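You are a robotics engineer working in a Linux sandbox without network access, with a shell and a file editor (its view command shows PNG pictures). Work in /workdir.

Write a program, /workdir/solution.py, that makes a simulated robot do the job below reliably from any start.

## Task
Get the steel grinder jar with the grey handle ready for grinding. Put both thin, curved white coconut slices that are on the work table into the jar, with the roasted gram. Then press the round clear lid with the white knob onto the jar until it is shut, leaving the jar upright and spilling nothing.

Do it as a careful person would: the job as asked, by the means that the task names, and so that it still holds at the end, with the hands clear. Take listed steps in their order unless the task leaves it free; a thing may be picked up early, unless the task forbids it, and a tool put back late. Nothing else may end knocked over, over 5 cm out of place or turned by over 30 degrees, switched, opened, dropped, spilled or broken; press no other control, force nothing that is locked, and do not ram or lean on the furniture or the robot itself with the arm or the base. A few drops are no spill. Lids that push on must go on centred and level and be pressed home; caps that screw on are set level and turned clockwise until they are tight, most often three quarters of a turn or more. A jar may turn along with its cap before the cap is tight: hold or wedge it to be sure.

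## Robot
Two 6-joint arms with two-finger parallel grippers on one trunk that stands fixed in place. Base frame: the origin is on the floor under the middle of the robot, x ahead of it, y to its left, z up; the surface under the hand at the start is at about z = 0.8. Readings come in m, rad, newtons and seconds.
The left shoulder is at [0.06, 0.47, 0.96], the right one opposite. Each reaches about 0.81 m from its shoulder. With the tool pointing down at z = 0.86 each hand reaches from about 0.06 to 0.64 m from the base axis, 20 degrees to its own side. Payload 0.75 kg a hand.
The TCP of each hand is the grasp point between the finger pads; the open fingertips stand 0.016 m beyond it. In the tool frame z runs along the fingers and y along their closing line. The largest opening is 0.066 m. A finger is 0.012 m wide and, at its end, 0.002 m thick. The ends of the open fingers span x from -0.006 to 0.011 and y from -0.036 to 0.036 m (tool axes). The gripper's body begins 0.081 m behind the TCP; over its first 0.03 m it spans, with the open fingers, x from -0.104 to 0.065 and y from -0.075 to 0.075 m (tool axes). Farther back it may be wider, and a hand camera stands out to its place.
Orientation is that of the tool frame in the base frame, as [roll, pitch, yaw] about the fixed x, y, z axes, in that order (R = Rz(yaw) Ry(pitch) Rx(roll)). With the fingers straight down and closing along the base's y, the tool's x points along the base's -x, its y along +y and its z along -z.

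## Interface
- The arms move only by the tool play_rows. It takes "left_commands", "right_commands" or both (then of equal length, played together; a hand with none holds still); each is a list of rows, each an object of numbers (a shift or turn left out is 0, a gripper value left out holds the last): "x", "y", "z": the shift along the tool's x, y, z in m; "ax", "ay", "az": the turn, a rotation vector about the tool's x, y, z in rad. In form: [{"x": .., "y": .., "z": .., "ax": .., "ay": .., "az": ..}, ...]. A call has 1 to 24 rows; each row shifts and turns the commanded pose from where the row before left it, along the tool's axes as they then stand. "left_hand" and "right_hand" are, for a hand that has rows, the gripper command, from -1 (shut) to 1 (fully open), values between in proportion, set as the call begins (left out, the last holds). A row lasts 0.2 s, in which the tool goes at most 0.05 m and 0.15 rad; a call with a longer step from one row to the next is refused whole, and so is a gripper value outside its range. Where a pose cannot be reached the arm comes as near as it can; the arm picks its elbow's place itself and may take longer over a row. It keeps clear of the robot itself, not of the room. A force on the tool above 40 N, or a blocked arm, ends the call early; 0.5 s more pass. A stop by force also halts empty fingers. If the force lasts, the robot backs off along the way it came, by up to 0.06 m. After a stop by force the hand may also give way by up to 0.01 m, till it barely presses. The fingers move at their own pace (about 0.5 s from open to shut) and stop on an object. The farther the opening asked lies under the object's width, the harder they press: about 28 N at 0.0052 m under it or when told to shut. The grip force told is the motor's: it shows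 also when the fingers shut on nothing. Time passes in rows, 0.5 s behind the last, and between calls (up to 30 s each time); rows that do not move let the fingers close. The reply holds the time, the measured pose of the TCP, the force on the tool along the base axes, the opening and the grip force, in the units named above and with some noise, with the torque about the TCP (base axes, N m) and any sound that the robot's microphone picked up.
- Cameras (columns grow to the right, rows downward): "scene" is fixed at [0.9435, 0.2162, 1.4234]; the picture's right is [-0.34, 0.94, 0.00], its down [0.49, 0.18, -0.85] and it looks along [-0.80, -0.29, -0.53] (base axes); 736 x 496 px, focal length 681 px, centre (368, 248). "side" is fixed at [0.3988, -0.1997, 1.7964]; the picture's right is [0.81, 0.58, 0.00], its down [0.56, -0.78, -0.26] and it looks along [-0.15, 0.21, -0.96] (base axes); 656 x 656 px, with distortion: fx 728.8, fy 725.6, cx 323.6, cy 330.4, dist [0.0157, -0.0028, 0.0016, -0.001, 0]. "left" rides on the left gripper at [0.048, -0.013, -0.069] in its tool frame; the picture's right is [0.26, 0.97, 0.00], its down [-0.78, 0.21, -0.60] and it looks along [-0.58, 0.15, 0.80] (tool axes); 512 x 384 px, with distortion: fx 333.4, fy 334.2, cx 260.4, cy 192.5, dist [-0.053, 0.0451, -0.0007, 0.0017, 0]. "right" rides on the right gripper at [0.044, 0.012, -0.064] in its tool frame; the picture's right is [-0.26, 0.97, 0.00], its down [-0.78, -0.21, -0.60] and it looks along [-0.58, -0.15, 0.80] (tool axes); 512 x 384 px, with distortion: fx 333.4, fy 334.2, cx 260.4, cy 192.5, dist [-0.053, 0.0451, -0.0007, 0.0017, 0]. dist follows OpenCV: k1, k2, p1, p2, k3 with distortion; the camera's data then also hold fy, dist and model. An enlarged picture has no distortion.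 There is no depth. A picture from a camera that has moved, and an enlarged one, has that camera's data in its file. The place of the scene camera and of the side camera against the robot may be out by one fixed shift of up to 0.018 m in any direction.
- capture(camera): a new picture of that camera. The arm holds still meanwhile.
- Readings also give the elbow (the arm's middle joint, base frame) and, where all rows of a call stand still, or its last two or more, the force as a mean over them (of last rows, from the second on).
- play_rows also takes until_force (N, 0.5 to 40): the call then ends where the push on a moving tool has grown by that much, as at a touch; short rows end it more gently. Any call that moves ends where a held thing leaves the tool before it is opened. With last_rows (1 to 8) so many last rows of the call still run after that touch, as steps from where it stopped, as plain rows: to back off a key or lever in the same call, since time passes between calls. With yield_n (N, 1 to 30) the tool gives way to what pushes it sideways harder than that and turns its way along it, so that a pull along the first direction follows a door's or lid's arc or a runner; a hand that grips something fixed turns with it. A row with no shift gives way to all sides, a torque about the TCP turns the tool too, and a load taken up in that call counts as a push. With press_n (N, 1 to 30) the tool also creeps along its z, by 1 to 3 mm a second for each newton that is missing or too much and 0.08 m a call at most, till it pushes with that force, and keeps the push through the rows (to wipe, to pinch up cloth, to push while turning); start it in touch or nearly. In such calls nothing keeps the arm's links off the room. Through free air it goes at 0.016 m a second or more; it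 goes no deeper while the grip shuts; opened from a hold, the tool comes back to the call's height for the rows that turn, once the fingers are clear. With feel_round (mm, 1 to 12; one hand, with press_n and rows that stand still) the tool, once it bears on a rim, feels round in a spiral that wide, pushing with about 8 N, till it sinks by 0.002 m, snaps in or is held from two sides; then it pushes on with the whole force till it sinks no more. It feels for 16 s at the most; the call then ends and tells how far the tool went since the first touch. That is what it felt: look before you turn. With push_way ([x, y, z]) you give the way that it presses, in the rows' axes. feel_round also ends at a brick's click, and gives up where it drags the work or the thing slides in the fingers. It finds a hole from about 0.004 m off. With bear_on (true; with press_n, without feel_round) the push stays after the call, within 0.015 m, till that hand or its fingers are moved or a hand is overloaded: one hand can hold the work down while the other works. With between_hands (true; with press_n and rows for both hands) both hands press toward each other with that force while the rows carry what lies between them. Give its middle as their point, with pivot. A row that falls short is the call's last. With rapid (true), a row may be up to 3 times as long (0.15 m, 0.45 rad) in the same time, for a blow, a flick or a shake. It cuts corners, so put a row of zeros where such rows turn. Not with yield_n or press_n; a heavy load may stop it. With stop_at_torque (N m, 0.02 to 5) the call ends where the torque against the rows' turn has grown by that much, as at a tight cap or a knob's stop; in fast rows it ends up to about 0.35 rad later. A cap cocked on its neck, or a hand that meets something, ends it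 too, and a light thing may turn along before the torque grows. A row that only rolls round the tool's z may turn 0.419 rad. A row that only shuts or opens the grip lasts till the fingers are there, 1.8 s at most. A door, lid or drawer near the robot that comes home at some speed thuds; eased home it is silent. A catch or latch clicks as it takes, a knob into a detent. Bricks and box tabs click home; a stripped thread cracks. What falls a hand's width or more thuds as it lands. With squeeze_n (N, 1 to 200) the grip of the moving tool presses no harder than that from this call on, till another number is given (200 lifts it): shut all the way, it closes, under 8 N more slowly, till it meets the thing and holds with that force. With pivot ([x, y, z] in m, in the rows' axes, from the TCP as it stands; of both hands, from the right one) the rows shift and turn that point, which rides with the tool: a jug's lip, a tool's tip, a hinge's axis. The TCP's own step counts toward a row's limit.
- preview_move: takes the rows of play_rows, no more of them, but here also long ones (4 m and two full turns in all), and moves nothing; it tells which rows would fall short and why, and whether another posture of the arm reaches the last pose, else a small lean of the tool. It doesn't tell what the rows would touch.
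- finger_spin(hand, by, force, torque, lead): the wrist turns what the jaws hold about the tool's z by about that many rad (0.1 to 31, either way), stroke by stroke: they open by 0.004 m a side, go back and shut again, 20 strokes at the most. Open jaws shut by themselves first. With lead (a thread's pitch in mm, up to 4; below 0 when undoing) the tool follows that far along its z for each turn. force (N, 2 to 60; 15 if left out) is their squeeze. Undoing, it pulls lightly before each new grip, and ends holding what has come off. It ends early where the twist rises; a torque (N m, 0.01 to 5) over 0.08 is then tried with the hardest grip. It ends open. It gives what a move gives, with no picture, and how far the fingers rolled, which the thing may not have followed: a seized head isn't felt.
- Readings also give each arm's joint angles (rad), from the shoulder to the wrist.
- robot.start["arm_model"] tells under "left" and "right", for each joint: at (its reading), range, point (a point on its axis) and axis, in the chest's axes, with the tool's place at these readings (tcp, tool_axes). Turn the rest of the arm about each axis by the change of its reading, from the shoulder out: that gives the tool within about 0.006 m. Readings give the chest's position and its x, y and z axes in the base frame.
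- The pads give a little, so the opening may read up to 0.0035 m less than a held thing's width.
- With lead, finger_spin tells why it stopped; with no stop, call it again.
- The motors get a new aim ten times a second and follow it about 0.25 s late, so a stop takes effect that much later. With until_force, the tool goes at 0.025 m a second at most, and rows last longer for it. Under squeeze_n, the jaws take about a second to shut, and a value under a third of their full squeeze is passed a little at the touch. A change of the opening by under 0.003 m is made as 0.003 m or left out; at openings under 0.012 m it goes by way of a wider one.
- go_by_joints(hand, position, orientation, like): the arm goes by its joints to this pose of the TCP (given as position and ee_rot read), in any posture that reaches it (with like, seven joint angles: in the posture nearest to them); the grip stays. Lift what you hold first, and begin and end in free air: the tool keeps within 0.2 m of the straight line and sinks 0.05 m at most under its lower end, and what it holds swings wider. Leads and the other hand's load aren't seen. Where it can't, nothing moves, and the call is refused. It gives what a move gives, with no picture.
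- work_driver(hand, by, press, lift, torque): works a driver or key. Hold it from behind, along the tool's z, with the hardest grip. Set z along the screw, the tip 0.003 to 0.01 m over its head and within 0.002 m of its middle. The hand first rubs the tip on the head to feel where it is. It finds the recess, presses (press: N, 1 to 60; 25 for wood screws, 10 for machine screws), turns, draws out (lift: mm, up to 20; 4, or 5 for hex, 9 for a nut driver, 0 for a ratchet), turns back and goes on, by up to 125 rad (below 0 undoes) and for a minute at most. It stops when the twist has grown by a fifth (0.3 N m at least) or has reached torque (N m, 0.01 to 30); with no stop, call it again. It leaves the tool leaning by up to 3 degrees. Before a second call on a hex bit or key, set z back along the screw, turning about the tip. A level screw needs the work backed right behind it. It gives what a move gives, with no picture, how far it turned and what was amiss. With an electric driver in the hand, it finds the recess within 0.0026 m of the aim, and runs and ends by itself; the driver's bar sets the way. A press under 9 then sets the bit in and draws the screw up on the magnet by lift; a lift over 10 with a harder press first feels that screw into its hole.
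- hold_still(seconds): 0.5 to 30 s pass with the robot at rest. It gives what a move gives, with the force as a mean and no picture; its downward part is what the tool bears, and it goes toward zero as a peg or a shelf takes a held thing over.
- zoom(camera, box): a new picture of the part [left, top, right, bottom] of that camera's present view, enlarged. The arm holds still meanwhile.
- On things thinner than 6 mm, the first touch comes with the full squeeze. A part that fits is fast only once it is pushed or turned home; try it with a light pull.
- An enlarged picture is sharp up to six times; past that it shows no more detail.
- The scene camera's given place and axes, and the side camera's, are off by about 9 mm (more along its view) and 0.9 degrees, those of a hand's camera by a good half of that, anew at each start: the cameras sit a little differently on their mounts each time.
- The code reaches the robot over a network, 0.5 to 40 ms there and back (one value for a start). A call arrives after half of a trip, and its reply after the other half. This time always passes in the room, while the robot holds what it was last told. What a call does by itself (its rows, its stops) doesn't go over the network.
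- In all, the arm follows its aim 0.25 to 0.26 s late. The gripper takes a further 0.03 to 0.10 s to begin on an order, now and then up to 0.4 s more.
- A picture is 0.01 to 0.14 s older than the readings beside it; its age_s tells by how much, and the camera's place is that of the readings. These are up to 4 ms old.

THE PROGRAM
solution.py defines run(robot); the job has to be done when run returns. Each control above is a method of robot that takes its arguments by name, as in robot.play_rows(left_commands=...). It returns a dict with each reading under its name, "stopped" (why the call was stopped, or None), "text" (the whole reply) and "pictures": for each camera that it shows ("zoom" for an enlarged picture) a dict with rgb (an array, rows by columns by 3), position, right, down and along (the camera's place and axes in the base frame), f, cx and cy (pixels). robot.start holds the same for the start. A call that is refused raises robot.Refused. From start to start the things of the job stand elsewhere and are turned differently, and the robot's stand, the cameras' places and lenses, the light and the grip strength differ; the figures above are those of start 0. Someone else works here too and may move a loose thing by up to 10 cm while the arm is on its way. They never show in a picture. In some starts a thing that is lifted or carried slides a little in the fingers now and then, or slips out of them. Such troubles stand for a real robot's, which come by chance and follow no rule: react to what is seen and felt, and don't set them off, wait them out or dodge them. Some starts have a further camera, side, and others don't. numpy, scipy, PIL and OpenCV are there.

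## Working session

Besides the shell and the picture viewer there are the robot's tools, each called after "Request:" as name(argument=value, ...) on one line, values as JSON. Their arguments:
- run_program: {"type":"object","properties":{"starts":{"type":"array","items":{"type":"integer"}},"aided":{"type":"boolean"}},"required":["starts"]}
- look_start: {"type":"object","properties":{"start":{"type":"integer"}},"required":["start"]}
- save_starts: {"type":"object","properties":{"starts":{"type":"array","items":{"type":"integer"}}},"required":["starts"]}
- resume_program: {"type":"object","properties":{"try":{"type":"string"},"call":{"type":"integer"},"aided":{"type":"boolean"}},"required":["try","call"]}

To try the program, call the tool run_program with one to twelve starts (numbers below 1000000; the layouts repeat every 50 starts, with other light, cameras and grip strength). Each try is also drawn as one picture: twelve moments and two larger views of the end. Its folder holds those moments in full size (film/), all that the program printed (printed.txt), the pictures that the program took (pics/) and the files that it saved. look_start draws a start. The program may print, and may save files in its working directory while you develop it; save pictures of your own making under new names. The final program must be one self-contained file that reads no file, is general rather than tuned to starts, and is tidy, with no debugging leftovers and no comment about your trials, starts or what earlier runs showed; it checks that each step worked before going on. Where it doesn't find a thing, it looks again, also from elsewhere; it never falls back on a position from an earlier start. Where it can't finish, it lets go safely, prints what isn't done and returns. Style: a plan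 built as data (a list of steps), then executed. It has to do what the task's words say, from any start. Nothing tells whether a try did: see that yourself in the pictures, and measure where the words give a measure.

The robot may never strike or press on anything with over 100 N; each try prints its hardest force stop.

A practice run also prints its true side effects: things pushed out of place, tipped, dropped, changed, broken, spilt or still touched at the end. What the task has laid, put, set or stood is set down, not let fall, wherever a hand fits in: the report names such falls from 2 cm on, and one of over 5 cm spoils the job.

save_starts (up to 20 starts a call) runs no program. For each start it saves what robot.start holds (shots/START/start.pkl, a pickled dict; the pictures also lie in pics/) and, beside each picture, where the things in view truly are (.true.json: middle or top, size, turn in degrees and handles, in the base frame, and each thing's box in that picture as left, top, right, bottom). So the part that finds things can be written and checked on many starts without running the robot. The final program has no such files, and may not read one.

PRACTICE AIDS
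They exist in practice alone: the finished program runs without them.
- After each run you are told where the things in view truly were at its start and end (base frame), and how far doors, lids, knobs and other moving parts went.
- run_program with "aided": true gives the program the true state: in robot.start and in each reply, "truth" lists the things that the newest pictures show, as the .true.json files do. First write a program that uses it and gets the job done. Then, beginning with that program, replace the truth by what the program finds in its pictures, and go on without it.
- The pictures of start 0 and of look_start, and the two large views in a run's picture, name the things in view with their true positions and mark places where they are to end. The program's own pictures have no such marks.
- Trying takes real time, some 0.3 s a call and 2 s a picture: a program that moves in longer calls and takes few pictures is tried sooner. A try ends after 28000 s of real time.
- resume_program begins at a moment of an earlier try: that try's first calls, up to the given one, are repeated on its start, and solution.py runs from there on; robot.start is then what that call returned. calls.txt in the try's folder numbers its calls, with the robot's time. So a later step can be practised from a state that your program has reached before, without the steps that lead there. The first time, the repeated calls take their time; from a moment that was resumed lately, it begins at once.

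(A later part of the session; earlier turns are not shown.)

```bash
cd /workdir; cat dev/src/3*; cat dev/src/4*
```

```text
# -------------------------------------------------------------------------------------- arms

class Arm:
    """One arm: its model, the errors of its readings, and its moves in the table's frame."""

    # How far each error may be off: joint zeros, joint sag, the arm's foot, the camera's mount.
    ERROR_SPREAD = np.repeat([0.04, 0.03, 0.006, 0.008, 0.0005, 0.01], [6, 6, 3, 3, 3, 3])
    MOVING = [0, 1, 3, 4, 5, 6]

    def __init__(self, robot, name):
        self.robot, self.name = robot, name
        model = robot.start["arm_model"][name]
        chest = frame(np.array(robot.start["chest axes"]).T, robot.start["chest position"])
        self.rest, self.limits, points, axes = (np.array(model[key])[self.MOVING]
                                                for key in ("at", "range", "point", "axis"))
        self.points, self.axes = place(chest, points), axes @ chest[:3, :3].T
        self.axes /= np.linalg.norm(self.axes, axis=1, keepdims=True)
        self.tool = chest @ frame(turn(turn_of(np.array(model["tool_axes"]).T)), model["tcp"])
        self.shoulder = self.points[1]
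        self.side = np.sign(self.shoulder[1])
        self.errors = np.zeros(len(self.ERROR_SPREAD))
        self.touch_up = np.eye(4)       # what the newest picture adds to the model
        self.slack = np.zeros(6)        # where each joint stands in its dead band, from -1 to 1
        self.lead = np.zeros(6)         # of the command over the joints, when the hand was last free
        self.joints = self.rest
        self.load = None                # the thing in the fingers
        self.snapped = False            # whether a snap was heard since this was last cleared
        self.note(robot.start)
        self.command = self.read_pose
        self.finder = View(robot.start["pictures"][name], OPEN)     # serves to aim enlarged pictures
        self.told_mount = self.mount = np.linalg.inv(self.read_pose) @ self.finder.pose

    def chain(self, joints):
        """The tool's pose as it would be read at these joint angles, and its Jacobian."""
        moved, axes, points = np.eye(4), [], []
        for axis, point, angle in zip(self.axes, self.points, joints - self.rest):
            axes.append(moved[:3, :3] @ axis)
            points.append(place(moved, point))
            moved = moved @ nudge(np.r_[0.0, 0.0, 0.0, axis * angle], point)
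        pose = moved @ self.tool
        return pose, np.c_[np.cross(axes, pose[:3, 3] - points), axes].T

    def modelled(self, joints, errors):
        """Where the tool truly is at these joint readings, given the arm's errors."""
        load = -self.chain(joints)[1][2]
        bent = self.chain(joints + errors[:6] + errors[6:12] * load)[0]
        return nudge(errors[12:18], self.shoulder) @ bent

    def camera_mount(self, errors):
        return nudge(errors[18:], FINGERTIP) @ self.mount

    def true_pose(self, joints):
        return self.touch_up @ self.modelled(joints, self.errors)

    def solve(self, pose, pose_at, joints):
        """The joint angles near `joints` at which pose_at gives this pose."""
        for _ in range(40):
            miss = gap(pose_at(joints), pose)
            if np.abs(miss).max() < 1e-5:
                break
            step = np.linalg.lstsq(self.chain(joints)[1], miss, rcond=1e-3)[0]
            joints = joints + step * min(1.0, 0.5 / np.abs(step[:5]).max())
        return joints

    def read_joints(self, pose, near):
        return self.solve(pose, lambda joints: self.chain(joints)[0], near)

    def wrist(self, pose):
        """The wrist's place at this tool pose, from the shoulder."""
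        return place(pose, WRIST) - self.shoulder

    def twist(self, pose):
        """Roughly the last joint's angle at this pose."""
        return np.angle((pose[1, 1] - 1j * pose[0, 1]) / (self.wrist(pose)[:2] @ [1, 1j]))

    def raised(self, pose, height):
        """The pose so much higher, and drawn toward the shoulder if it would be out of reach."""
        wrist = self.wrist(pose) + UP * height
        share = np.sqrt(max((WRIST_REACH - 0.002) ** 2 - wrist[2] ** 2, 0.0)) / np.linalg.norm(wrist[:2])
        return shifted(pose, np.r_[wrist[:2] * min(share - 1, 0.0), height])

    def way_up(self, pose):
        """Poses that lead from this one up to cruising height."""
        climb = max(self.cruise - place(pose, WRIST)[2], 0)
        return [self.raised(pose, height) for height in np.linspace(0, climb, 7)]

    def joints_for(self, pose):
        """The joint readings that put the tool truly at this pose, or None if it is out of reach."""
        wrist = self.wrist(pose)
        if np.linalg.norm(wrist) > WRIST_REACH + 0.005 or np.linalg.norm(wrist[:2]) < 0.15:
            return None
        seed = np.array([np.arctan2(wrist[1], wrist[0]) * self.axes[0, 2], 0.2, 1.3, 0.0, 1.5, 0.0])
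        joints = self.solve(pose, self.true_pose, seed)
        joints[5] = (joints[5] + np.pi) % (2 * np.pi) - np.pi
        within = (joints > self.limits[:, 0] + 0.1).all() and (joints < self.limits[:, 1] - 0.1).all()
        exact = np.abs(gap(self.true_pose(joints), pose)).max() < 1e-3
        return joints if within and exact and joints[4] > 0.3 else None

    @property
    def pose(self):
        return self.true_pose(self.joints)

    @property
    def cruise(self):
        """The wrist's height for going from place to place; a load is carried no higher than it has to be."""
        return CRUISE if self.load is None else min(CRUISE, OVER_THE_JAR + self.load.points[:, 2].max() - WRIST[2])

    @property
    def aim(self):
        """The joint angles that are commanded."""
        return self.read_joints(self.command, self.joints)

    def note(self, reply):
        """Takes over the readings of a reply."""
        self.read_pose = frame(Rotation.from_euler("xyz", reply[self.name + "_ee_rot"]).as_matrix(),
                               reply[self.name + "_position"])
        self.joints = self.read_joints(self.read_pose, np.array(reply[self.name + "_joint angles"])[self.MOVING])
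        self.opening = reply[self.name + "_gripper_width"]
        self.squeeze = reply[self.name + "_finger_force"]
        self.force = np.array(reply.get(self.name + "_mean force", reply[self.name + "_wrist_force"]))
        self.listen(reply)

    def listen(self, reply):
        self.snapped |= any("heard" in line and "snap" in line for line in reply["text"].splitlines())

    def play(self, poses, **options):
        """Leads the commanded pose through these poses, a row for each."""
        for first in range(0, len(poses), 24):
            way = [self.command] + poses[first:first + 24]
            steps = [gap(np.eye(4), np.linalg.inv(start) @ end) for start, end in zip(way, way[1:])]
            rows = [dict(zip(("x", "y", "z", "ax", "ay", "az"), step.tolist())) for step in steps]
            reply = self.robot.play_rows(**{self.name + "_commands": rows}, **options)
            self.command = way[-1]
            self.note(reply)
            if reply["stopped"]:
                self.command, self.slack = self.read_pose, np.zeros(6)
                raise Trouble(f"the {self.name} arm was {reply['stopped']}")

    def drive(self, joints, pace):
        """Goes toward these joint readings with the wrist on a straight line, `pace` m a row at most.

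        A joint that has to turn back is first led through its dead band.
        """
        before = self.joints
        way = joints - before
        take_up = np.where(np.abs(way) > 0.0008, np.sign(way) - self.slack, 0.0) * DEAD_BAND / 2
        start, end = self.command, self.chain(self.aim + way + take_up)[0]
        roll = (way + take_up)[5] * np.sign(self.axes[5] @ self.tool[:3, 2])
        swing = turn_of(end[:3, :3] @ turn(-UP * roll) @ start[:3, :3].T)
        wrists = place(start, WRIST), place(end, WRIST)
        angle = np.linalg.norm(swing) + abs(roll)
        length = np.linalg.norm(wrists[1] - wrists[0]) + np.linalg.norm(swing) * abs(WRIST[2])
        count = int(1.6 * max(length / pace, angle / min(0.14, 5 * pace))) + 1
        poses = []
        for share in (1 - np.cos(np.pi * np.arange(1, count + 1) / count)) / 2:
            rotation = turn(swing * share) @ start[:3, :3] @ turn(UP * roll * share)
            poses.append(frame(rotation, wrists[0] + share * (wrists[1] - wrists[0]) - rotation @ WRIST))
        self.play(poses + [end])
        moved = self.joints - before
        self.slack = np.where(np.abs(moved) > 0.003, np.sign(moved),
                              np.clip(self.slack + 2 * (way + take_up - moved) / DEAD_BAND, -1, 1))

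    def move(self, pose, pace=0.045, within=None):
        """Goes to a true pose; with `within`, corrects until it is that near."""
        joints = self.joints_for(pose)
        if joints is None:
            raise Trouble(f"the {self.name} arm cannot reach {pose[:3, 3].round(3)}")
        for _ in range(6):
            self.drive(joints, pace)
            miss = gap(self.pose, pose)
            if within is None or max(np.linalg.norm(miss[:3]), 0.1 * np.linalg.norm(miss[3:])) < within:
                break

    def lower(self, pose, step=0.003):
        """Goes straight down toward a pose until it is there or blocked; tells how much is left."""
        stalls, free = 0, True
        while (left := self.pose[2, 3] - pose[2, 3]) > step / 4 and stalls < 3:
            if free:
                self.lead = self.aim - self.joints - self.slack * DEAD_BAND / 3
            way = min(left, max(step, left - 4 * step))
            self.move(shifted(pose, UP * (left - way)), 0.012)
            gone = left - (self.pose[2, 3] - pose[2, 3])
            stalls = stalls + 1 if gone < 0.0004 else 0
            free = free and gone > 0.8 * way
        return left

    def ease(self):
        """Takes off nearly all of the push that has built up in lowering."""
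        start, end = self.aim, self.joints + self.lead
        count = 4 + int(np.abs(end - start).sum() / 0.07)
        self.play([self.chain(joints)[0] for joints in np.linspace(start, end, count)[1:]])
        self.slack = np.zeros(6)

    def touch_down(self, pose):
        """Lowers the hand toward a pose and leaves it resting lightly on what it meets; tells how much is left."""
        left = self.lower(pose)
        self.ease()
        deeper = 0.0
        for _ in range(6):
            self.play([shifted(self.command, -UP * deeper)] * 5)
            if abs(self.force[2] - LIGHT_PUSH) < 2:
                break
            deeper = np.clip((LIGHT_PUSH - self.force[2]) / 1100, -0.003, 0.005)
        return left

    def rise(self):
        """Goes up to cruising height."""
        if place(self.pose, WRIST)[2] < self.cruise - 0.01:
            way = self.way_up(self.pose)
            self.move(way[2], 0.015)
            self.move(way[-1], 0.025)

    def travel(self, pose):
        """Goes at cruising height to the top of the way down to a pose."""
        self.rise()
        self.move(self.way_up(pose)[-1], 0.045 if self.load is None else 0.03)

    def park(self):
        pose = hand_pose([0.26, self.side * 0.5, 1.08], 0.0)
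        if np.abs(gap(self.pose, pose)).max() > 0.05:
            self.travel(pose)

    def grip(self, opening, squeeze=FULL_SQUEEZE):
        self.play([self.command] * 5, squeeze_n=squeeze, **{self.name + "_hand": 2 * opening / OPEN - 1})

    def capture(self, points=None):
        """A picture from the hand's camera, placed by the arm's model; enlarged round `points`, if given."""
        if points is None:
            reply = self.robot.capture(camera=self.name)
        else:
            self.finder.pose = self.pose @ self.camera_mount(self.errors)
            pixels, size = self.finder.pixels(points), np.array(self.finder.clear.shape[::-1])
            corners = np.r_[np.clip(pixels.min(0), 0, size - 80), np.clip(pixels.max(0), 80, size)]
            reply = self.robot.zoom(camera=self.name, box=corners.round().astype(int).tolist())
        self.listen(reply)
        view = View(reply["pictures"][self.name if points is None else "zoom"], self.opening)
        view.joints = self.read_joints(view.pose @ np.linalg.inv(self.told_mount), self.joints)
        self.locate(view)
        return view

    def locate(self, view):
        view.hand = self.modelled(view.joints, self.errors)
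        view.pose = view.hand @ self.camera_mount(self.errors)


# ------------------------------------------------------------------------------- calibration

def find_mount(arm, views):
    """Shifts the camera's mount so that the open fingertips lie where the pictures show them."""
    grey = cv2.resize(np.mean([view.rgb.mean(-1) for view in views], 0), None, fx=4, fy=4)
    dark, light = np.percentile(grey, 10), np.percentile(grey[:len(grey) // 2], 30)
    mask = cv2.morphologyEx((grey < 0.55 * dark + 0.45 * light).astype(np.uint8), cv2.MORPH_OPEN, np.ones((5, 5)))
    labels, count = ndimage.label(mask)
    fingers = np.argsort(np.bincount(labels.ravel())[1:])[-2:] + 1
    if count < 2:
        raise Trouble(f"the {arm.name} camera does not show its fingers")
    blobs = [(np.argwhere(labels == label)[:, ::-1] + 0.5) / 4 - 0.5 for label in fingers]
    blobs.sort(key=lambda blob: blob[:, 0].mean())
    rays, corners = [], []
    for side, blob in zip((-1, 1), blobs):
        tip = blob[np.argmax(blob @ [-side * 0.6, -0.8])]
        ray = arm.mount[:3, :3] @ views[0].rays(tip[None])[0]
        rays.append(np.cross(np.eye(3), ray / np.linalg.norm(ray)))
        corners.append(rays[-1] @ [FINGER_SECTIONS[0][2], side * views[0].opening / 2, FINGERTIP[2]])
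    position = np.linalg.lstsq(np.vstack(rays), np.concatenate(corners), rcond=None)[0]
    if np.linalg.norm(position - arm.told_mount[:3, 3]) > 0.03:
        raise Trouble(f"the {arm.name} camera does not show its fingertips")
    arm.mount = frame(arm.mount[:3, :3], position)


@dataclass
class Grain:
    """The marks in the table's grain that one picture shows."""
    rays: np.ndarray
    looks: np.ndarray

    @classmethod
    def of(cls, view):
        grid = Grid.around(view.pose[:2, 3] + 0.6 * view.pose[:2, 2] * (view.pose[2, 3] - TABLE),
                           min(0.35, 1.3 * (view.pose[2, 3] - TABLE)), 0.001)
        rgb, seen = view.from_above(grid, TABLE)
        grey = rgb.mean(-1)
        level = masked_blur(grey, seen, 10)
        detail = np.clip(128 + 250 * seen * (grey - level) / (level + 10), 0, 255).astype(np.uint8)
        sift = cv2.SIFT_create(2000, contrastThreshold=0.02)
        marks = sift.detect(detail, cv2.erode(seen.astype(np.uint8), np.ones((9, 9))))
        marks = list({mark.pt: mark for mark in marks}.values())
        if not marks:
            return cls(np.zeros((0, 3)), np.zeros((0, 128), np.float32))
        for mark in marks:
            mark.angle = 0.0
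        marks, looks = sift.compute(detail, marks)
        spots = grid.xy([np.array(mark.pt) - 0.25 for mark in marks])
        return cls(view.rays(view.pixels(np.c_[spots, np.full(len(spots), TABLE)])), looks)


def on_table(camera, rays):
    """Where rays meet the table, and how that changes with a shift and a turn of the camera."""
    rays = rays @ camera[:3, :3].T
    reach = rays * ((TABLE - camera[2, 3]) / rays[:, 2:])
    slide = np.eye(3)[:2] - (rays[:, :2] / rays[:, 2:])[:, :, None] * UP
    swing = np.cross(np.eye(3), reach[:, None, :]).transpose(0, 2, 1)
    return camera[:2, 3] + reach[:, :2], np.concatenate([slide, slide @ swing], 2)


def match_grain(spots, looks, other_spots, other_looks, radius):
    """The index pairs of marks that look alike and lie within `radius` of each other."""
    if min(len(spots), len(other_spots)) < 12:
        return np.zeros((2, 0), int)
    near = cKDTree(spots).sparse_distance_matrix(cKDTree(other_spots), radius, output_type="ndarray")
    likeness = np.zeros((len(spots), len(other_spots)), np.float32)
    likeness[near["i"], near["j"]] = (looks @ other_looks.T)[near["i"], near["j"]] / 512 ** 2
    first = np.flatnonzero(likeness.max(1) > 0.85)
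    second = likeness[first].argmax(1)
    if len(first) < 12:
        return np.zeros((2, 0), int)
    agree = cv2.findHomography(spots[first] * 1000, other_spots[second] * 1000, cv2.RANSAC, 1.5)[1].ravel() > 0
    return np.array([first, second])[:, agree & (agree.sum() >= 20)]


class TableMap:
    """The table's grain, by which the arms are calibrated and later pictures are placed."""

    WOBBLE = np.repeat([0.001, 0.0015], 3)      # of a single picture about the arm's model
    NOISE = 0.0006

    def __init__(self, shots):
        """Fits the errors of the arms so that all `shots`, (arm, view) each, agree on the grain."""
        grains = [Grain.of(view) for _, view in shots]
        spots = [on_table(view.pose, grain.rays)[0] for (_, view), grain in zip(shots, grains)]
        links = []
        for i in range(len(shots)):
            for j in range(i):
                pairs = match_grain(spots[i], grains[i].looks, spots[j], grains[j].looks, 0.08)
                pairs = pairs[:, ::pairs.shape[1] // 80 + 1]
                if pairs.size:
                    links.append(((i, grains[i].rays[pairs[0]]), (j, grains[j].rays[pairs[1]])))
        self.adjust(shots, links)
        self.spots = np.vstack([on_table(view.pose, grain.rays)[0] for (_, view), grain in zip(shots, grains)])
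        self.looks = np.vstack([grain.looks for grain in grains])
        shared = np.vstack([on_table(shots[i][1].pose, rays)[0] for (i, rays), _ in links])
        self.near_edge = np.percentile(shared[:, 0], 0.5)

    def adjust(self, shots, links):
        arms = list(dict.fromkeys(arm for arm, _ in shots))
        each = len(Arm.ERROR_SPREAD)
        spread = np.r_[np.tile(Arm.ERROR_SPREAD, len(arms)), np.tile(self.WOBBLE, len(shots))]
        values = np.zeros(len(spread))
        for tolerance in (100, 30, 10, 4, 2, 2, 2, None):
            slopes = []
            for index, (arm, view) in enumerate(shots):
                own = each * arms.index(arm) + np.arange(each)
                wobble = each * len(arms) + 6 * index + np.arange(6)
                arm.errors = values[own]
                arm.locate(view)
                slope = np.zeros((6, len(values)))
                for column, errors in zip(own, arm.errors + 1e-5 * np.eye(each)):
                    camera = arm.modelled(view.joints, errors) @ arm.camera_mount(errors)
                    slope[:, column] = gap(view.pose, camera) / 1e-5
                slope[:, wobble] = np.eye(6)
                slopes.append(slope)
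                self.shift(view, values[wobble])
            if tolerance is None:
                break
            normal, pull = np.diag(spread ** -2), -values / spread ** 2
            for (i, rays), (j, other_rays) in links:
                here, by_here = on_table(shots[i][1].pose, rays)
                there, by_there = on_table(shots[j][1].pose, other_rays)
                miss = (here - there) / self.NOISE
                weight = np.repeat(1 / (1 + (miss ** 2).sum(1) / tolerance ** 2), 2)
                local = np.concatenate([by_here, -by_there], 2).reshape(-1, 12) / self.NOISE
                both = np.vstack([slopes[i], slopes[j]])
                normal += both.T @ (local.T * weight @ local) @ both
                pull -= both.T @ (local.T @ (weight * miss.ravel()))
            values = values + np.linalg.solve(normal, pull)

    @staticmethod
    def shift(view, change):
        motion = nudge(change, view.pose[:3, 3].copy())
        view.pose, view.hand = motion @ view.pose, motion @ view.hand

    def settle(self, view):
        """Moves a new picture the little that makes it fit the grain; tells whether it could."""
        grain = Grain.of(view)
        spots = on_table(view.pose, grain.rays)[0]
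        if len(spots) < 12:
            return False
        near = np.flatnonzero(cKDTree(spots).query(self.spots, distance_upper_bound=0.01)[0] < 0.01)
        first, second = match_grain(spots, grain.looks, self.spots[near], self.looks[near], 0.01)
        if not len(first):
            return False
        noise = self.NOISE * max(1.0, np.sqrt(len(first) / 80))

        def misses(change):
            camera = nudge(change, view.pose[:3, 3]) @ view.pose
            miss = on_table(camera, grain.rays[first])[0] - self.spots[near[second]]
            return np.r_[miss.ravel() / noise, change / (1.5 * self.WOBBLE)]

        self.shift(view, least_squares(misses, np.zeros(6), x_scale=self.WOBBLE).x)
        return True
```

```bash
cd /workdir; cat dev/src/5*; cat dev/src/6*
```

```text
# ---------------------------------------------------------------------------- finding things

def whiteness(rgb):
    return np.log(rgb[..., 1] + rgb[..., 2] + 20)


def blueness(rgb):
    return np.log((rgb[..., 2] + 12) / (rgb[..., 0] + 12))


@dataclass(frozen=True)
class Band:
    """A level ring on a round thing that stands out from what lies on both sides of it."""
    radius: float
    height: float       # over the thing's foot
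    width: float
    shade: object       # what it has more of than its surroundings
    contrast: float     # the least that counts


JAR_RIM = Band(0.0565, 0.1022, 0.004, blueness, 0.08)
LID_RING = Band(0.0541, 0.0087, 0.0096, whiteness, 0.12)


def search_band(views, band, grid, foot=TABLE):
    """The best place on the grid for a band's middle, and the share of its edges that show there."""
    pad = int((band.radius + band.width) / grid.step) + 2
    wide = Grid(tuple(np.add(grid.box, np.array([-1, -1, 1, 1]) * pad * grid.step)), grid.step)
    votes = np.zeros((3,) + wide.size[::-1], np.float32)
    for view in views:
        rgb, seen = view.from_above(wide, foot + band.height)
        shade = cv2.GaussianBlur(band.shade(rgb), (0, 0), 0.7)
        slope = np.array(np.gradient(shade)[::-1])
        votes[:2] += seen * slope / (np.hypot(*slope) + band.contrast / 5)
        votes[2] += seen
    offsets = np.stack(np.meshgrid(*[np.arange(-pad, pad + 1) * grid.step] * 2))
    radii = np.hypot(*offsets) + 1e-9
    inner, outer = (np.exp(-((radii - band.radius - side * band.width / 2) / grid.step) ** 2) for side in (-1, 1))
    total = (inner + outer).sum()
    agree = sum(cv2.filter2D(votes[axis], -1, (inner - outer) * offsets[axis] / radii / total) for axis in (0, 1))
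    shown = cv2.filter2D(votes[2], -1, (inner + outer) / total)
    score = (agree / np.maximum(shown + 0.1, min(0.5 * len(views), 1.5)))[pad:-pad, pad:-pad]
    best = np.unravel_index(score.argmax(), score.shape)
    return grid.xy(best[::-1]), float(score[best])


def trace_band(view, band, pose, span):
    """The rays to the middle line of a band, looked for within `span` of where `pose` puts it."""
    step = 0.0002
    half = round(band.width / 2 / step)
    flank = min(half, 10)
    reach = round(span / step) + half + flank
    outward = direction(np.linspace(0, 2 * np.pi, 180, endpoint=False))
    radii = band.radius + step * np.arange(-reach, reach + 1)
    pixels = view.pixels(place(pose, outward[:, None] * radii[:, None] + UP * band.height)).astype(np.float32)
    shade = band.shade(cv2.remap(cv2.GaussianBlur(view.rgb, (0, 0), 0.7), pixels, None, cv2.INTER_LINEAR))
    clear = cv2.remap(view.clear, pixels, None, cv2.INTER_NEAREST).all(1)
    shade = ndimage.uniform_filter1d(shade, 3, 0, mode="wrap")
    rise = ndimage.correlate1d(shade, np.r_[-np.ones(flank), 0, np.ones(flank)] / flank, 1)
    up, down = rise[:, flank:-flank - 2 * half], -rise[:, flank + 2 * half:-flank]
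    best = np.sqrt(np.maximum(up, 0) * np.maximum(down, 0)).argmax(1)
    rows = np.arange(len(best))
    good = clear & (np.minimum(up, down)[rows, best] > band.contrast) & (best > 0) & (best < up.shape[1] - 1)
    return view.rays(pixels[rows, best + half + flank][good]) @ view.pose[:3, :3].T


def off_circle(eye, rays, pose, radius, height):
    """How far outside a circle of a thing the rays pass."""
    eye, rays = place(np.linalg.inv(pose), eye), rays @ pose[:3, :3]
    return np.linalg.norm(eye[:2] + rays[:, :2] * (height - eye[2]) / rays[:, 2:], axis=1) - radius


def fit_band(views, band, pose, free=2, spans=(0.005, 0.002)):
    """The pose of a band's thing, refined from `pose`; None if it isn't there.

    Of x, y, z and the two tilts, the first `free` may change.
    """
    scale = np.array([0.001, 0.001, 0.001, 0.02, 0.02])[:free]
    for span in spans:
        traces = [(view.pose[:3, 3], trace_band(view, band, pose, span)) for view in views]
        if sum(len(rays) for _, rays in traces) < 45:
            return None

        def moved(change):
            return nudge(np.r_[change, np.zeros(6 - free)], pose[:3, 3]) @ pose

        def misses(change):
            return np.concatenate([off_circle(eye, rays, moved(change), band.radius, band.height)
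                                   for eye, rays in traces] + [0.00002 * change / scale])

        fit = least_squares(misses, np.zeros(free), loss="cauchy", f_scale=0.0004, x_scale=scale)
        pose = moved(fit.x)
    return pose if (np.abs(fit.fun[:-free]) < 0.0008).sum() >= 45 else None


def find_standing(views, band, grid, foot=TABLE, free=2):
    centre, score = search_band(views, band, grid, foot)
    return fit_band(views, band, frame(position=[*centre, foot]), free) if score > 0.2 else None


def cylinder(*sections):
    """Corner points round the z axis, from (radius, height) pairs."""
    outward = direction(np.linspace(0, 2 * np.pi, 24, endpoint=False))
    return np.vstack([outward * radius + UP * height for radius, height in sections])


def box(xs, ys, zs):
    return np.array([(x, y, z) for x in xs for y in ys for z in zs])


GRAM = TABLE + 0.054        # the top of the gram in the jar
SPINDLE = TABLE + 0.063     # the top of the spindle in its middle
JAR_TOP = 0.104             # over the jar's foot
SEAT = 0.0995               # of the lid's foot over the jar's, before it is pressed home
JAR_BODY = cylinder((0.066, 0.0), (0.066, 0.014), (0.059, JAR_TOP))
JAR_HANDLE = box((0.05, 0.124), (-0.014, 0.014), (0.0, 0.113))
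LID_BODY = cylinder((0.06, 0.0), (0.06, 0.01), (0.016, 0.047))


def find_jar(views, grid):
    """The pose of the jar's foot, with x toward its handle, or None."""
    jar = find_standing(views, JAR_RIM, grid)
    if jar is None:
        return None
    angles = np.radians(np.arange(0, 360, 2))
    top = direction(angles)[:, None] * np.linspace(0.066, 0.1, 12)[:, None] + jar[:3, 3] + UP * 0.111
    pale, count = np.zeros(len(angles)), np.zeros(len(angles))
    for view in views:
        pixels = view.pixels(top).astype(np.float32)
        clear = cv2.remap(view.clear, pixels, None, cv2.INTER_NEAREST)
        rgb = cv2.remap(view.rgb, pixels, None, cv2.INTER_LINEAR)
        table = view.rgb[view.clear > 0]
        grey = np.minimum(blueness(rgb) - np.median(blueness(table)), whiteness(rgb) - np.median(whiteness(table)))
        pale += (np.clip(grey, -0.1, 0.2) * clear).mean(1)
        count += clear.mean(1)
    pale = ndimage.gaussian_filter1d(pale / (count + 0.2), 2, mode="wrap")
    return frame(turn(UP * angles[pale.argmax()]), jar[:3, 3])


def paleness(views, grid, hidden):
    """How much paler than its surroundings each place of the table is, where two views or more show it.

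    Views with glare on a place count less.
    """
    total, weights, count = np.zeros((3,) + grid.size[::-1])
    for view in views:
        clear = view.clear
        for body in hidden:
            clear = clear & view.without(body, 0.006)
        rgb, seen = view.from_above(grid, TABLE + 0.004, clear)
        if seen.any():
            shade = cv2.GaussianBlur(whiteness(rgb), (0, 0), 0.0008 / grid.step)
            shade = np.where(seen, shade, masked_blur(shade, seen, 0.008 / grid.step))
            coarse = cv2.resize(shade, None, fx=grid.step / 0.003, fy=grid.step / 0.003, interpolation=cv2.INTER_AREA)
            around = cv2.resize(ndimage.median_filter(coarse, 13), grid.size)
            weight = seen * np.exp(-3 * (around - np.median(around[seen])).clip(-0.5, 1.5))
            total, weights, count = total + weight * (shade - around), weights + weight, count + seen
    return (count > 1) * total / np.maximum(weights, 1e-6)


@dataclass
class Slice:
    """A coconut slice on the table, as an arc."""
    centre: np.ndarray
    radius: float
    facing: float       # the angle from the arc's centre to its middle
    length: float
    width: float
    merit: float

    @classmethod
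    def through(cls, spots, merit):
        """The arc that fits these spots best."""
        mean = spots.mean(0)
        along, across = np.linalg.svd(spots - mean, full_matrices=False)[2]
        bend = np.polyfit((spots - mean) @ along, (spots - mean) @ across, 2)[0]

        def misses(centre):
            radii = np.linalg.norm(spots - centre, axis=1)
            return radii - radii.mean()

        centre = least_squares(misses, mean + 0.03 * np.sign(bend) * across, x_scale=0.01, max_nfev=30).x
        arms = (spots - centre) @ [1, 1j]
        facing, radius = np.angle(arms.mean()), np.abs(arms).mean()
        angles = np.angle(arms * np.exp(-1j * facing))
        length, width = np.sqrt(12) * radius * angles.std(), np.sqrt(12) * np.abs(arms).std()
        return cls(centre, radius, facing, length, width, merit)

    def at(self, way):
        """The point so far along the arc from its middle."""
        return np.r_[self.centre, TABLE] + self.radius * direction(self.facing + way / self.radius)

    @property
    def shaped(self):
        return 0.012 < self.radius < 0.1 and 0.036 < self.length < 0.064 and 0.004 < self.width < 0.012

    @property
    def tight(self):
        return self.radius < 0.027

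    @property
    def middle(self):
        return self.at(0.0)

    @property
    def line(self):
        return np.array([self.at(way) for way in np.linspace(-0.5, 0.5, 13) * self.length])

    @property
    def outline(self):
        """Points along both of its edges."""
        outward = (self.line - np.r_[self.centre, TABLE]) / self.radius
        return np.vstack([self.line + side * 0.004 * outward for side in (-1, 1)])


def blobs(mask, grid, least, most):
    """The connected parts of a mask whose area lies between these limits."""
    count, labels, stats, _ = cv2.connectedComponentsWithStats(
        cv2.morphologyEx(mask.astype(np.uint8), cv2.MORPH_OPEN, np.ones((3, 3))))
    return [np.nonzero(labels == label) for label in range(1, count)
            if least < stats[label, cv2.CC_STAT_AREA] * grid.step ** 2 < most]


def two_arcs(spots, merit):
    """The two arcs that best fit the spots of two slices which touch or cross."""
    bearings = np.angle((spots - spots.mean(0)) @ [1, 1j])
    least, best = np.inf, []
    for angle, fold in product(np.linspace(0, np.pi, 6, endpoint=False), (1, 2)):
        first = np.sin(fold * bearings + angle) > 0
        for _ in range(6):
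            if not 0.2 < first.mean() < 0.8:
                break
            arcs = [Slice.through(spots[part], merit) for part in (first, ~first)]
            distances = np.array([cKDTree(arc.line[:, :2]).query(spots)[0] for arc in arcs])
            first = distances[0] < distances[1]
            if all(arc.shaped for arc in arcs) and (miss := np.mean(distances.min(0) ** 2)) < least:
                least, best = miss, arcs
    return best


def merit_of(pale, blob, level, step):
    """How clearly a blob that is paler than `level` stands out, ends sharply and has calm surroundings."""
    own = np.zeros(pale.shape, bool)
    own[blob] = True
    distance, to_others = (cv2.distanceTransform((~mask).astype(np.uint8), cv2.DIST_L2, 3) * step
                           for mask in (own, (pale > level) & ~ndimage.binary_dilation(own)))
    unrest = np.median(np.abs(pale[(distance > 0.005) & (distance < 0.018)]))
    runs_on = np.percentile(np.where(to_others > 0.002, pale, 0)[(distance > 0.003) & (distance < 0.005)], 97)
    return float(np.median(pale[blob]) - 3 * unrest - runs_on / 2)


def find_slices(pale, grid, both):
    """The pale, thin, curved things in a map of paleness, the likeliest first.

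    If `both` slices are looked for and none lies by itself, a blob may be the two together.
    """
    found, heaps = [], []
    for level in (0.35, 0.25, 0.5):
        for blob in blobs(pale > level, grid, 200e-6, 1100e-6):
            spots, merit = grid.xy(np.transpose(blob[::-1])), merit_of(pale, blob, level, grid.step)
            arc, area = Slice.through(spots, merit), len(spots) * grid.step ** 2
            if merit > 0.17 and all(apart(arc.middle, old.middle) > 0.008 for old in found):
                if arc.shaped and area > 0.75 * arc.length * arc.width:
                    found.append(arc)
                elif area > 480e-6:
                    heaps.append((spots, merit))
    if both and heaps and not found:
        found = two_arcs(*max(heaps, key=lambda heap: heap[1]))
    return sorted(found, key=lambda arc: -arc.merit)


def shows_slice(view, arc):
    """Whether a picture from close by still shows something pale where a slice was."""
    pixels = view.pixels(arc.line[2:-2] + UP * 0.004).astype(np.float32)
    clear = cv2.remap(view.clear, pixels[None], None, cv2.INTER_NEAREST)[0] > 0
    shade = whiteness(cv2.remap(view.rgb, pixels[None], None, cv2.INTER_LINEAR))[0]
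    table = np.percentile(whiteness(view.rgb[view.clear > 0]), 30)
    return not clear.any() or np.percentile(shade[clear], 25) > table + 0.25


def slices_in_jar(view, jar):
    """How many slices lie on the gram."""
    grid = Grid.around(jar[:2, 3], 0.056, 0.0005)
    rgb, seen = view.from_above(grid, GRAM + 0.004)
    offsets = grid.points() - jar[:2, 3]
    radii = np.linalg.norm(offsets, axis=-1)
    seen &= (radii < 0.048) & (radii > 0.009)
    shade = cv2.GaussianBlur(blueness(rgb) + 0.3 * whiteness(rgb), (0, 0), 1.5)
    slope = least_squares(lambda plane: (shade - offsets @ plane[:2] - plane[2])[seen][::7], np.zeros(3),
                          loss="soft_l1", f_scale=0.05).x
    shade = np.where(seen, shade - offsets @ slope[:2] - slope[2], 0).astype(np.float32)
    bars = np.zeros_like(shade)
    for angle in np.linspace(0, np.pi, 12, endpoint=False):
        end = np.round(14 * direction(angle)[:2]).astype(int)
        bar = cv2.line(np.zeros((33, 33), np.uint8), (16 - end).tolist(), (16 + end).tolist(), 1, 3)
        bars = np.maximum(bars, cv2.morphologyEx(shade, cv2.MORPH_OPEN, bar))
    return sum(1 + (len(part[0]) * grid.step ** 2 > 560e-6) for part in blobs(bars > 0.17, grid, 100e-6, 1.0))


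# ------------------------------------------------------------------------ choosing hand poses

PITCHES = np.radians([0, -10, 10, -20, 20, -30, 30])
HEADINGS = np.radians(np.arange(0, 360, 15))
NO_POINTS = np.zeros((0, 3))
PUSH_OPENING = 0.012
LID_OPENING = 0.055
KNOB = np.array([0.0, 0.0, 0.045])      # where the TCP grips the lid, from the lid's foot
ROOM = 0.006                            # the least that the hand keeps from the things
TRUNK = (0.185, 0.835)                  # the x of the front of the robot's base plate, and the z of its top
CLIMB = 0.145                           # how far from the jar's middle a slice is raised to the rim
GATE = 0.07                             # and where it begins to cross it


@dataclass(frozen=True)
class Load:
    """A thing in the fingers."""
    pitch: float            # of the hand when the thing is level
    foot: np.ndarray        # a point that it stands on, in the tool frame
    points: np.ndarray      # its outline, in the tool frame
    width: float
    headroom: float = 0.0   # of the fingertips over the jar's rim, as it may swing down between them


@dataclass(frozen=True)
class Option:
    """A pose of the hand for some purpose; the more awkward, the more it costs."""
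    cost: float
    pose: np.ndarray
    pitch: float = 0.0
    opening: float = OPEN
    way: tuple = ()         # further poses that the hand has to pass
    load: Load = None       # what the fingers will hold

    def holding(self, foot, points, *sizes):
        to_tool = np.linalg.inv(self.pose)
        return replace(self, load=Load(self.pitch, place(to_tool, foot), place(to_tool, points), *sizes))


@lru_cache
def hand_surface(opening):
    """Points all over the fingers, the camera and the gripper's body."""
    sections = [finger_corners(side, opening).reshape(-1, 4, 3) for side in (-1, 1)]
    fingers = [np.linspace(finger[:-1], finger[1:], 6).reshape(-1, 3) for finger in sections]
    parts = [box(np.linspace(back, front, 8), np.linspace(-half, half, round(half / 0.005)), (z, z - 0.015, z - 0.03))
             for back, front, half, z in HAND_PARTS]
    return np.vstack(fingers + parts)


def clearance(points, jar, lid=None):
    """The least distance from these points to the jar, the lid and the robot's body."""
    def over(sideways, upward):
        return np.hypot(np.maximum(sideways, 0), np.maximum(upward, 0)).min()

    x, y, z = place(np.linalg.inv(jar), points).T
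    radius = np.hypot(x, y)
    least = min(over(np.abs(radius - 0.056) - 0.004, z - JAR_TOP), over(radius - 0.066, z - 0.04),
                over(np.maximum(np.abs(x - 0.089) - 0.036, np.abs(y) - 0.016), z - 0.113),
                over(points[:, 0] - TRUNK[0], points[:, 2] - TRUNK[1]))
    if lid is not None:
        x, y, z = place(np.linalg.inv(lid), points).T
        least = min(least, over(np.hypot(x, y) - 0.06, z - 0.02), over(np.hypot(x, y) - 0.016, z - 0.047))
    return least


def fingertips_at(spot, heading, pitch, roll=0.0):
    """The hand's pose with its fingertips round a spot of the table, and their lowest edge on it."""
    height = 0.005 * abs(np.sin(pitch)) + (PUSH_OPENING / 2 + 0.002) * abs(np.sin(roll))
    return hand_pose(spot + UP * height, heading, pitch, roll, FINGERTIP)


def cross_grasps(arc):
    """Grasps across a slice. It is so thin that only upright fingers, their tips on the table, can lift it."""
    for way, side, skew in product(np.linspace(-0.012, 0.012, 5), (-1, 1), np.radians([0, -10, 10, -20, 20])):
        pose = fingertips_at(arc.at(way), arc.facing + way / arc.radius + side * np.pi / 2 + skew, 0.0)
        grasp = Option((130 * way) ** 2 + 6 * abs(skew), pose, 0.0, 0.022)
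        yield grasp.holding(arc.middle, arc.outline, 0.007, 0.015)


def end_grasps(arc):
    """Grasps on both ends of a slice so tightly curved that, pinched across, it would roll over."""
    spot = (arc.line[0] + arc.line[-1]) / 2 + 0.003 * direction(arc.facing)
    for pitch, flip in product(np.radians([0, 10]), (np.pi, 0.0)):
        grasp = Option(12 * pitch + 0.5 * (flip == 0), fingertips_at(spot, arc.facing + flip, pitch), pitch)
        yield grasp.holding(arc.middle, arc.outline, 0.042, 0.0065)


def slice_pushes(arc, shift, cost):
    """Strokes of the fingertips along the table that push a slice by about `shift`."""
    ahead, angle, middle = shift / np.linalg.norm(shift), np.arctan2(shift[1], shift[0]), arc.line.mean(0)
    behind = ahead * (((arc.line - middle) @ ahead).min() - 0.016)
    leans = np.radians([(pitch, 0) for pitch in range(-30, 41, 10)] + [(0, roll) for roll in (-20, 20, -35, 35)]
                       + [(pitch, roll) for pitch in (-25, 25) for roll in (-25, 25)])
    for heading, (pitch, roll) in product(angle + HEADINGS[::2], leans):
        pose = fingertips_at(middle + behind, heading, pitch, roll)
        askew = abs(np.sin(heading - angle)) + np.sin(arc.facing - angle) ** 2
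        way = tuple(shifted(pose, share * (shift + 0.01 * ahead)) for share in np.linspace(0, 1, 9)[1:])
        yield Option(cost + 2 * abs(pitch) + 4 * abs(roll) + 1.5 * askew, pose, pitch, PUSH_OPENING, way)


def over_the_rim(jar, pose, load, offset):
    """The pose shifted so that a slice is just higher than the jar's rim, and so far off its middle."""
    lowest = min(place(pose, load.points)[:, 2].min() - 0.0065,
                 place(pose, fingertips(load.width))[:, 2].min() - load.headroom)
    shift = (jar[:3, 3] + offset - place(pose, FINGERTIP)) * [1, 1, 0]
    return shifted(pose, shift + UP * (TABLE + JAR_TOP - lowest))


def slice_drops(jar, load, outward):
    """Poses that hold a slice just over the gram, when it has come over the rim from `outward`.

    The fingertips stay over the spindle's top. The slice gets under the rim soonest with its back trailing.
    """
    opening = max(round(load.width + 0.006, 3), 0.018)
    asides, rolls = ((0.0,), (0,)) if load.width > 0.02 else ((0.0, -0.012, 0.012), (0, -10, 10, -20, 20))
    back, tips = load.foot - load.points.mean(0), fingertips(opening)
    for heading, pitch, roll, ahead, aside in product(HEADINGS, PITCHES, np.radians(rolls), (-0.001, 0.007), asides):
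        pose = hand_pose(jar[:3, 3] + UP * JAR_TOP, heading, pitch, roll, (ahead, aside, -0.017))
        x, y, z = (place(pose, load.points) - jar[:3, 3] * [1, 1, 0]).T
        radii = np.hypot(x, y)
        if radii.max() < 0.045:
            way = tuple(over_the_rim(jar, pose, load, distance * outward) for distance in (CLIMB, GATE))
            floor = np.where(radii < 0.016, SPINDLE + 0.004, GRAM + 0.006)
            lift = max((floor - z).max(), SPINDLE + 0.004 - place(pose, tips)[:, 2].min())
            cost = (3 * abs(pitch) + 3 * abs(roll) + max(1 - radii.min() / 0.012, 0)
                    + 0.5 * (1 - outward @ pose[:3, :3] @ back / np.linalg.norm(back)))
            for height in lift + np.array([0.0, 0.002, 0.005, 0.01]):
                fall = z.mean() + height - GRAM
                yield Option(cost + 400 * (fall - 0.013), shifted(pose, UP * height), pitch, opening, way)


def way_in(jar, drop, load, outward):
    """Poses that lead a slice over the jar's rim and under it again as soon as may be, lest it fall far."""
    body = np.vstack([hand_surface(round(load.width, 3)), load.points])
    for distance in np.arange(0.038, -0.02, -0.003):
        inside = over_the_rim(jar, drop, load, distance * outward)
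        dipped = shifted(inside, -UP * (load.headroom + 0.004))
        if clearance(place(dipped, body), jar) > ROOM * 0.6:
            break
    return [inside, dipped, shifted(drop, UP * 0.01)]


def knob_grasps(lid, pitches):
    """Grasps on the knob of a lid at this pose; leaning toward the camera spoils its view."""
    for heading, pitch in product(HEADINGS, pitches):
        pose = lid @ hand_pose(KNOB, heading, pitch, point=(0.002, 0.0, 0.0))
        grasp = Option(3 * abs(pitch) + 10 * max(pitch, 0), pose, pitch, LID_OPENING)
        yield grasp.holding(lid[:3, 3], place(lid, LID_BODY), 0.028)


def viewpoints(target, distance, slant, pitch):
    """Poses from which the hand's camera sees a target at this distance and slant from above."""
    for heading in HEADINGS:
        eye = target + distance * (UP * np.cos(slant) - direction(heading) * np.sin(slant))
        yield Option(distance * 10 + slant * 5, hand_pose(eye, heading, pitch, point=CAMERA), pitch)


def cheapest(arm, options, jar, lid=None):
    """The cheapest option that an arm can come down to clear of jar and lid, or None."""
    twist, ranked = arm.twist(arm.pose), []
    for option in options:
        poses = option.pose, *option.way[:1], *option.way[-1:]
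        stretch = max(np.linalg.norm(arm.wrist(pose) + UP * 0.02) for pose in poses)
        if stretch < WRIST_REACH - 0.003 and all(abs(arm.twist(pose)) < 2.9 for pose in poses):
            strain = 70 * max(stretch - 0.562, 0) + 0.2 * abs(arm.twist(option.pose) - twist)
            ranked.append(replace(option, cost=option.cost + strain))
    best = None
    for option in sorted(ranked, key=lambda option: option.cost):
        if best and option.cost >= best.cost:
            break
        body = hand_surface(option.opening)
        if all(clearance(place(pose, body), jar, lid) > ROOM for pose in (option.pose, *option.way)):
            way = arm.way_up(option.pose)
            room = clearance(np.vstack([place(pose, body) for pose in way]), jar, lid)
            cost = option.cost + 400 * max(0.013 - room, 0)
            if room > ROOM and (not best or cost < best.cost):
                if all(arm.joints_for(pose) is not None for pose in (way[0], way[-1], *option.way)):
                    best = replace(option, cost=cost)
    return best
```

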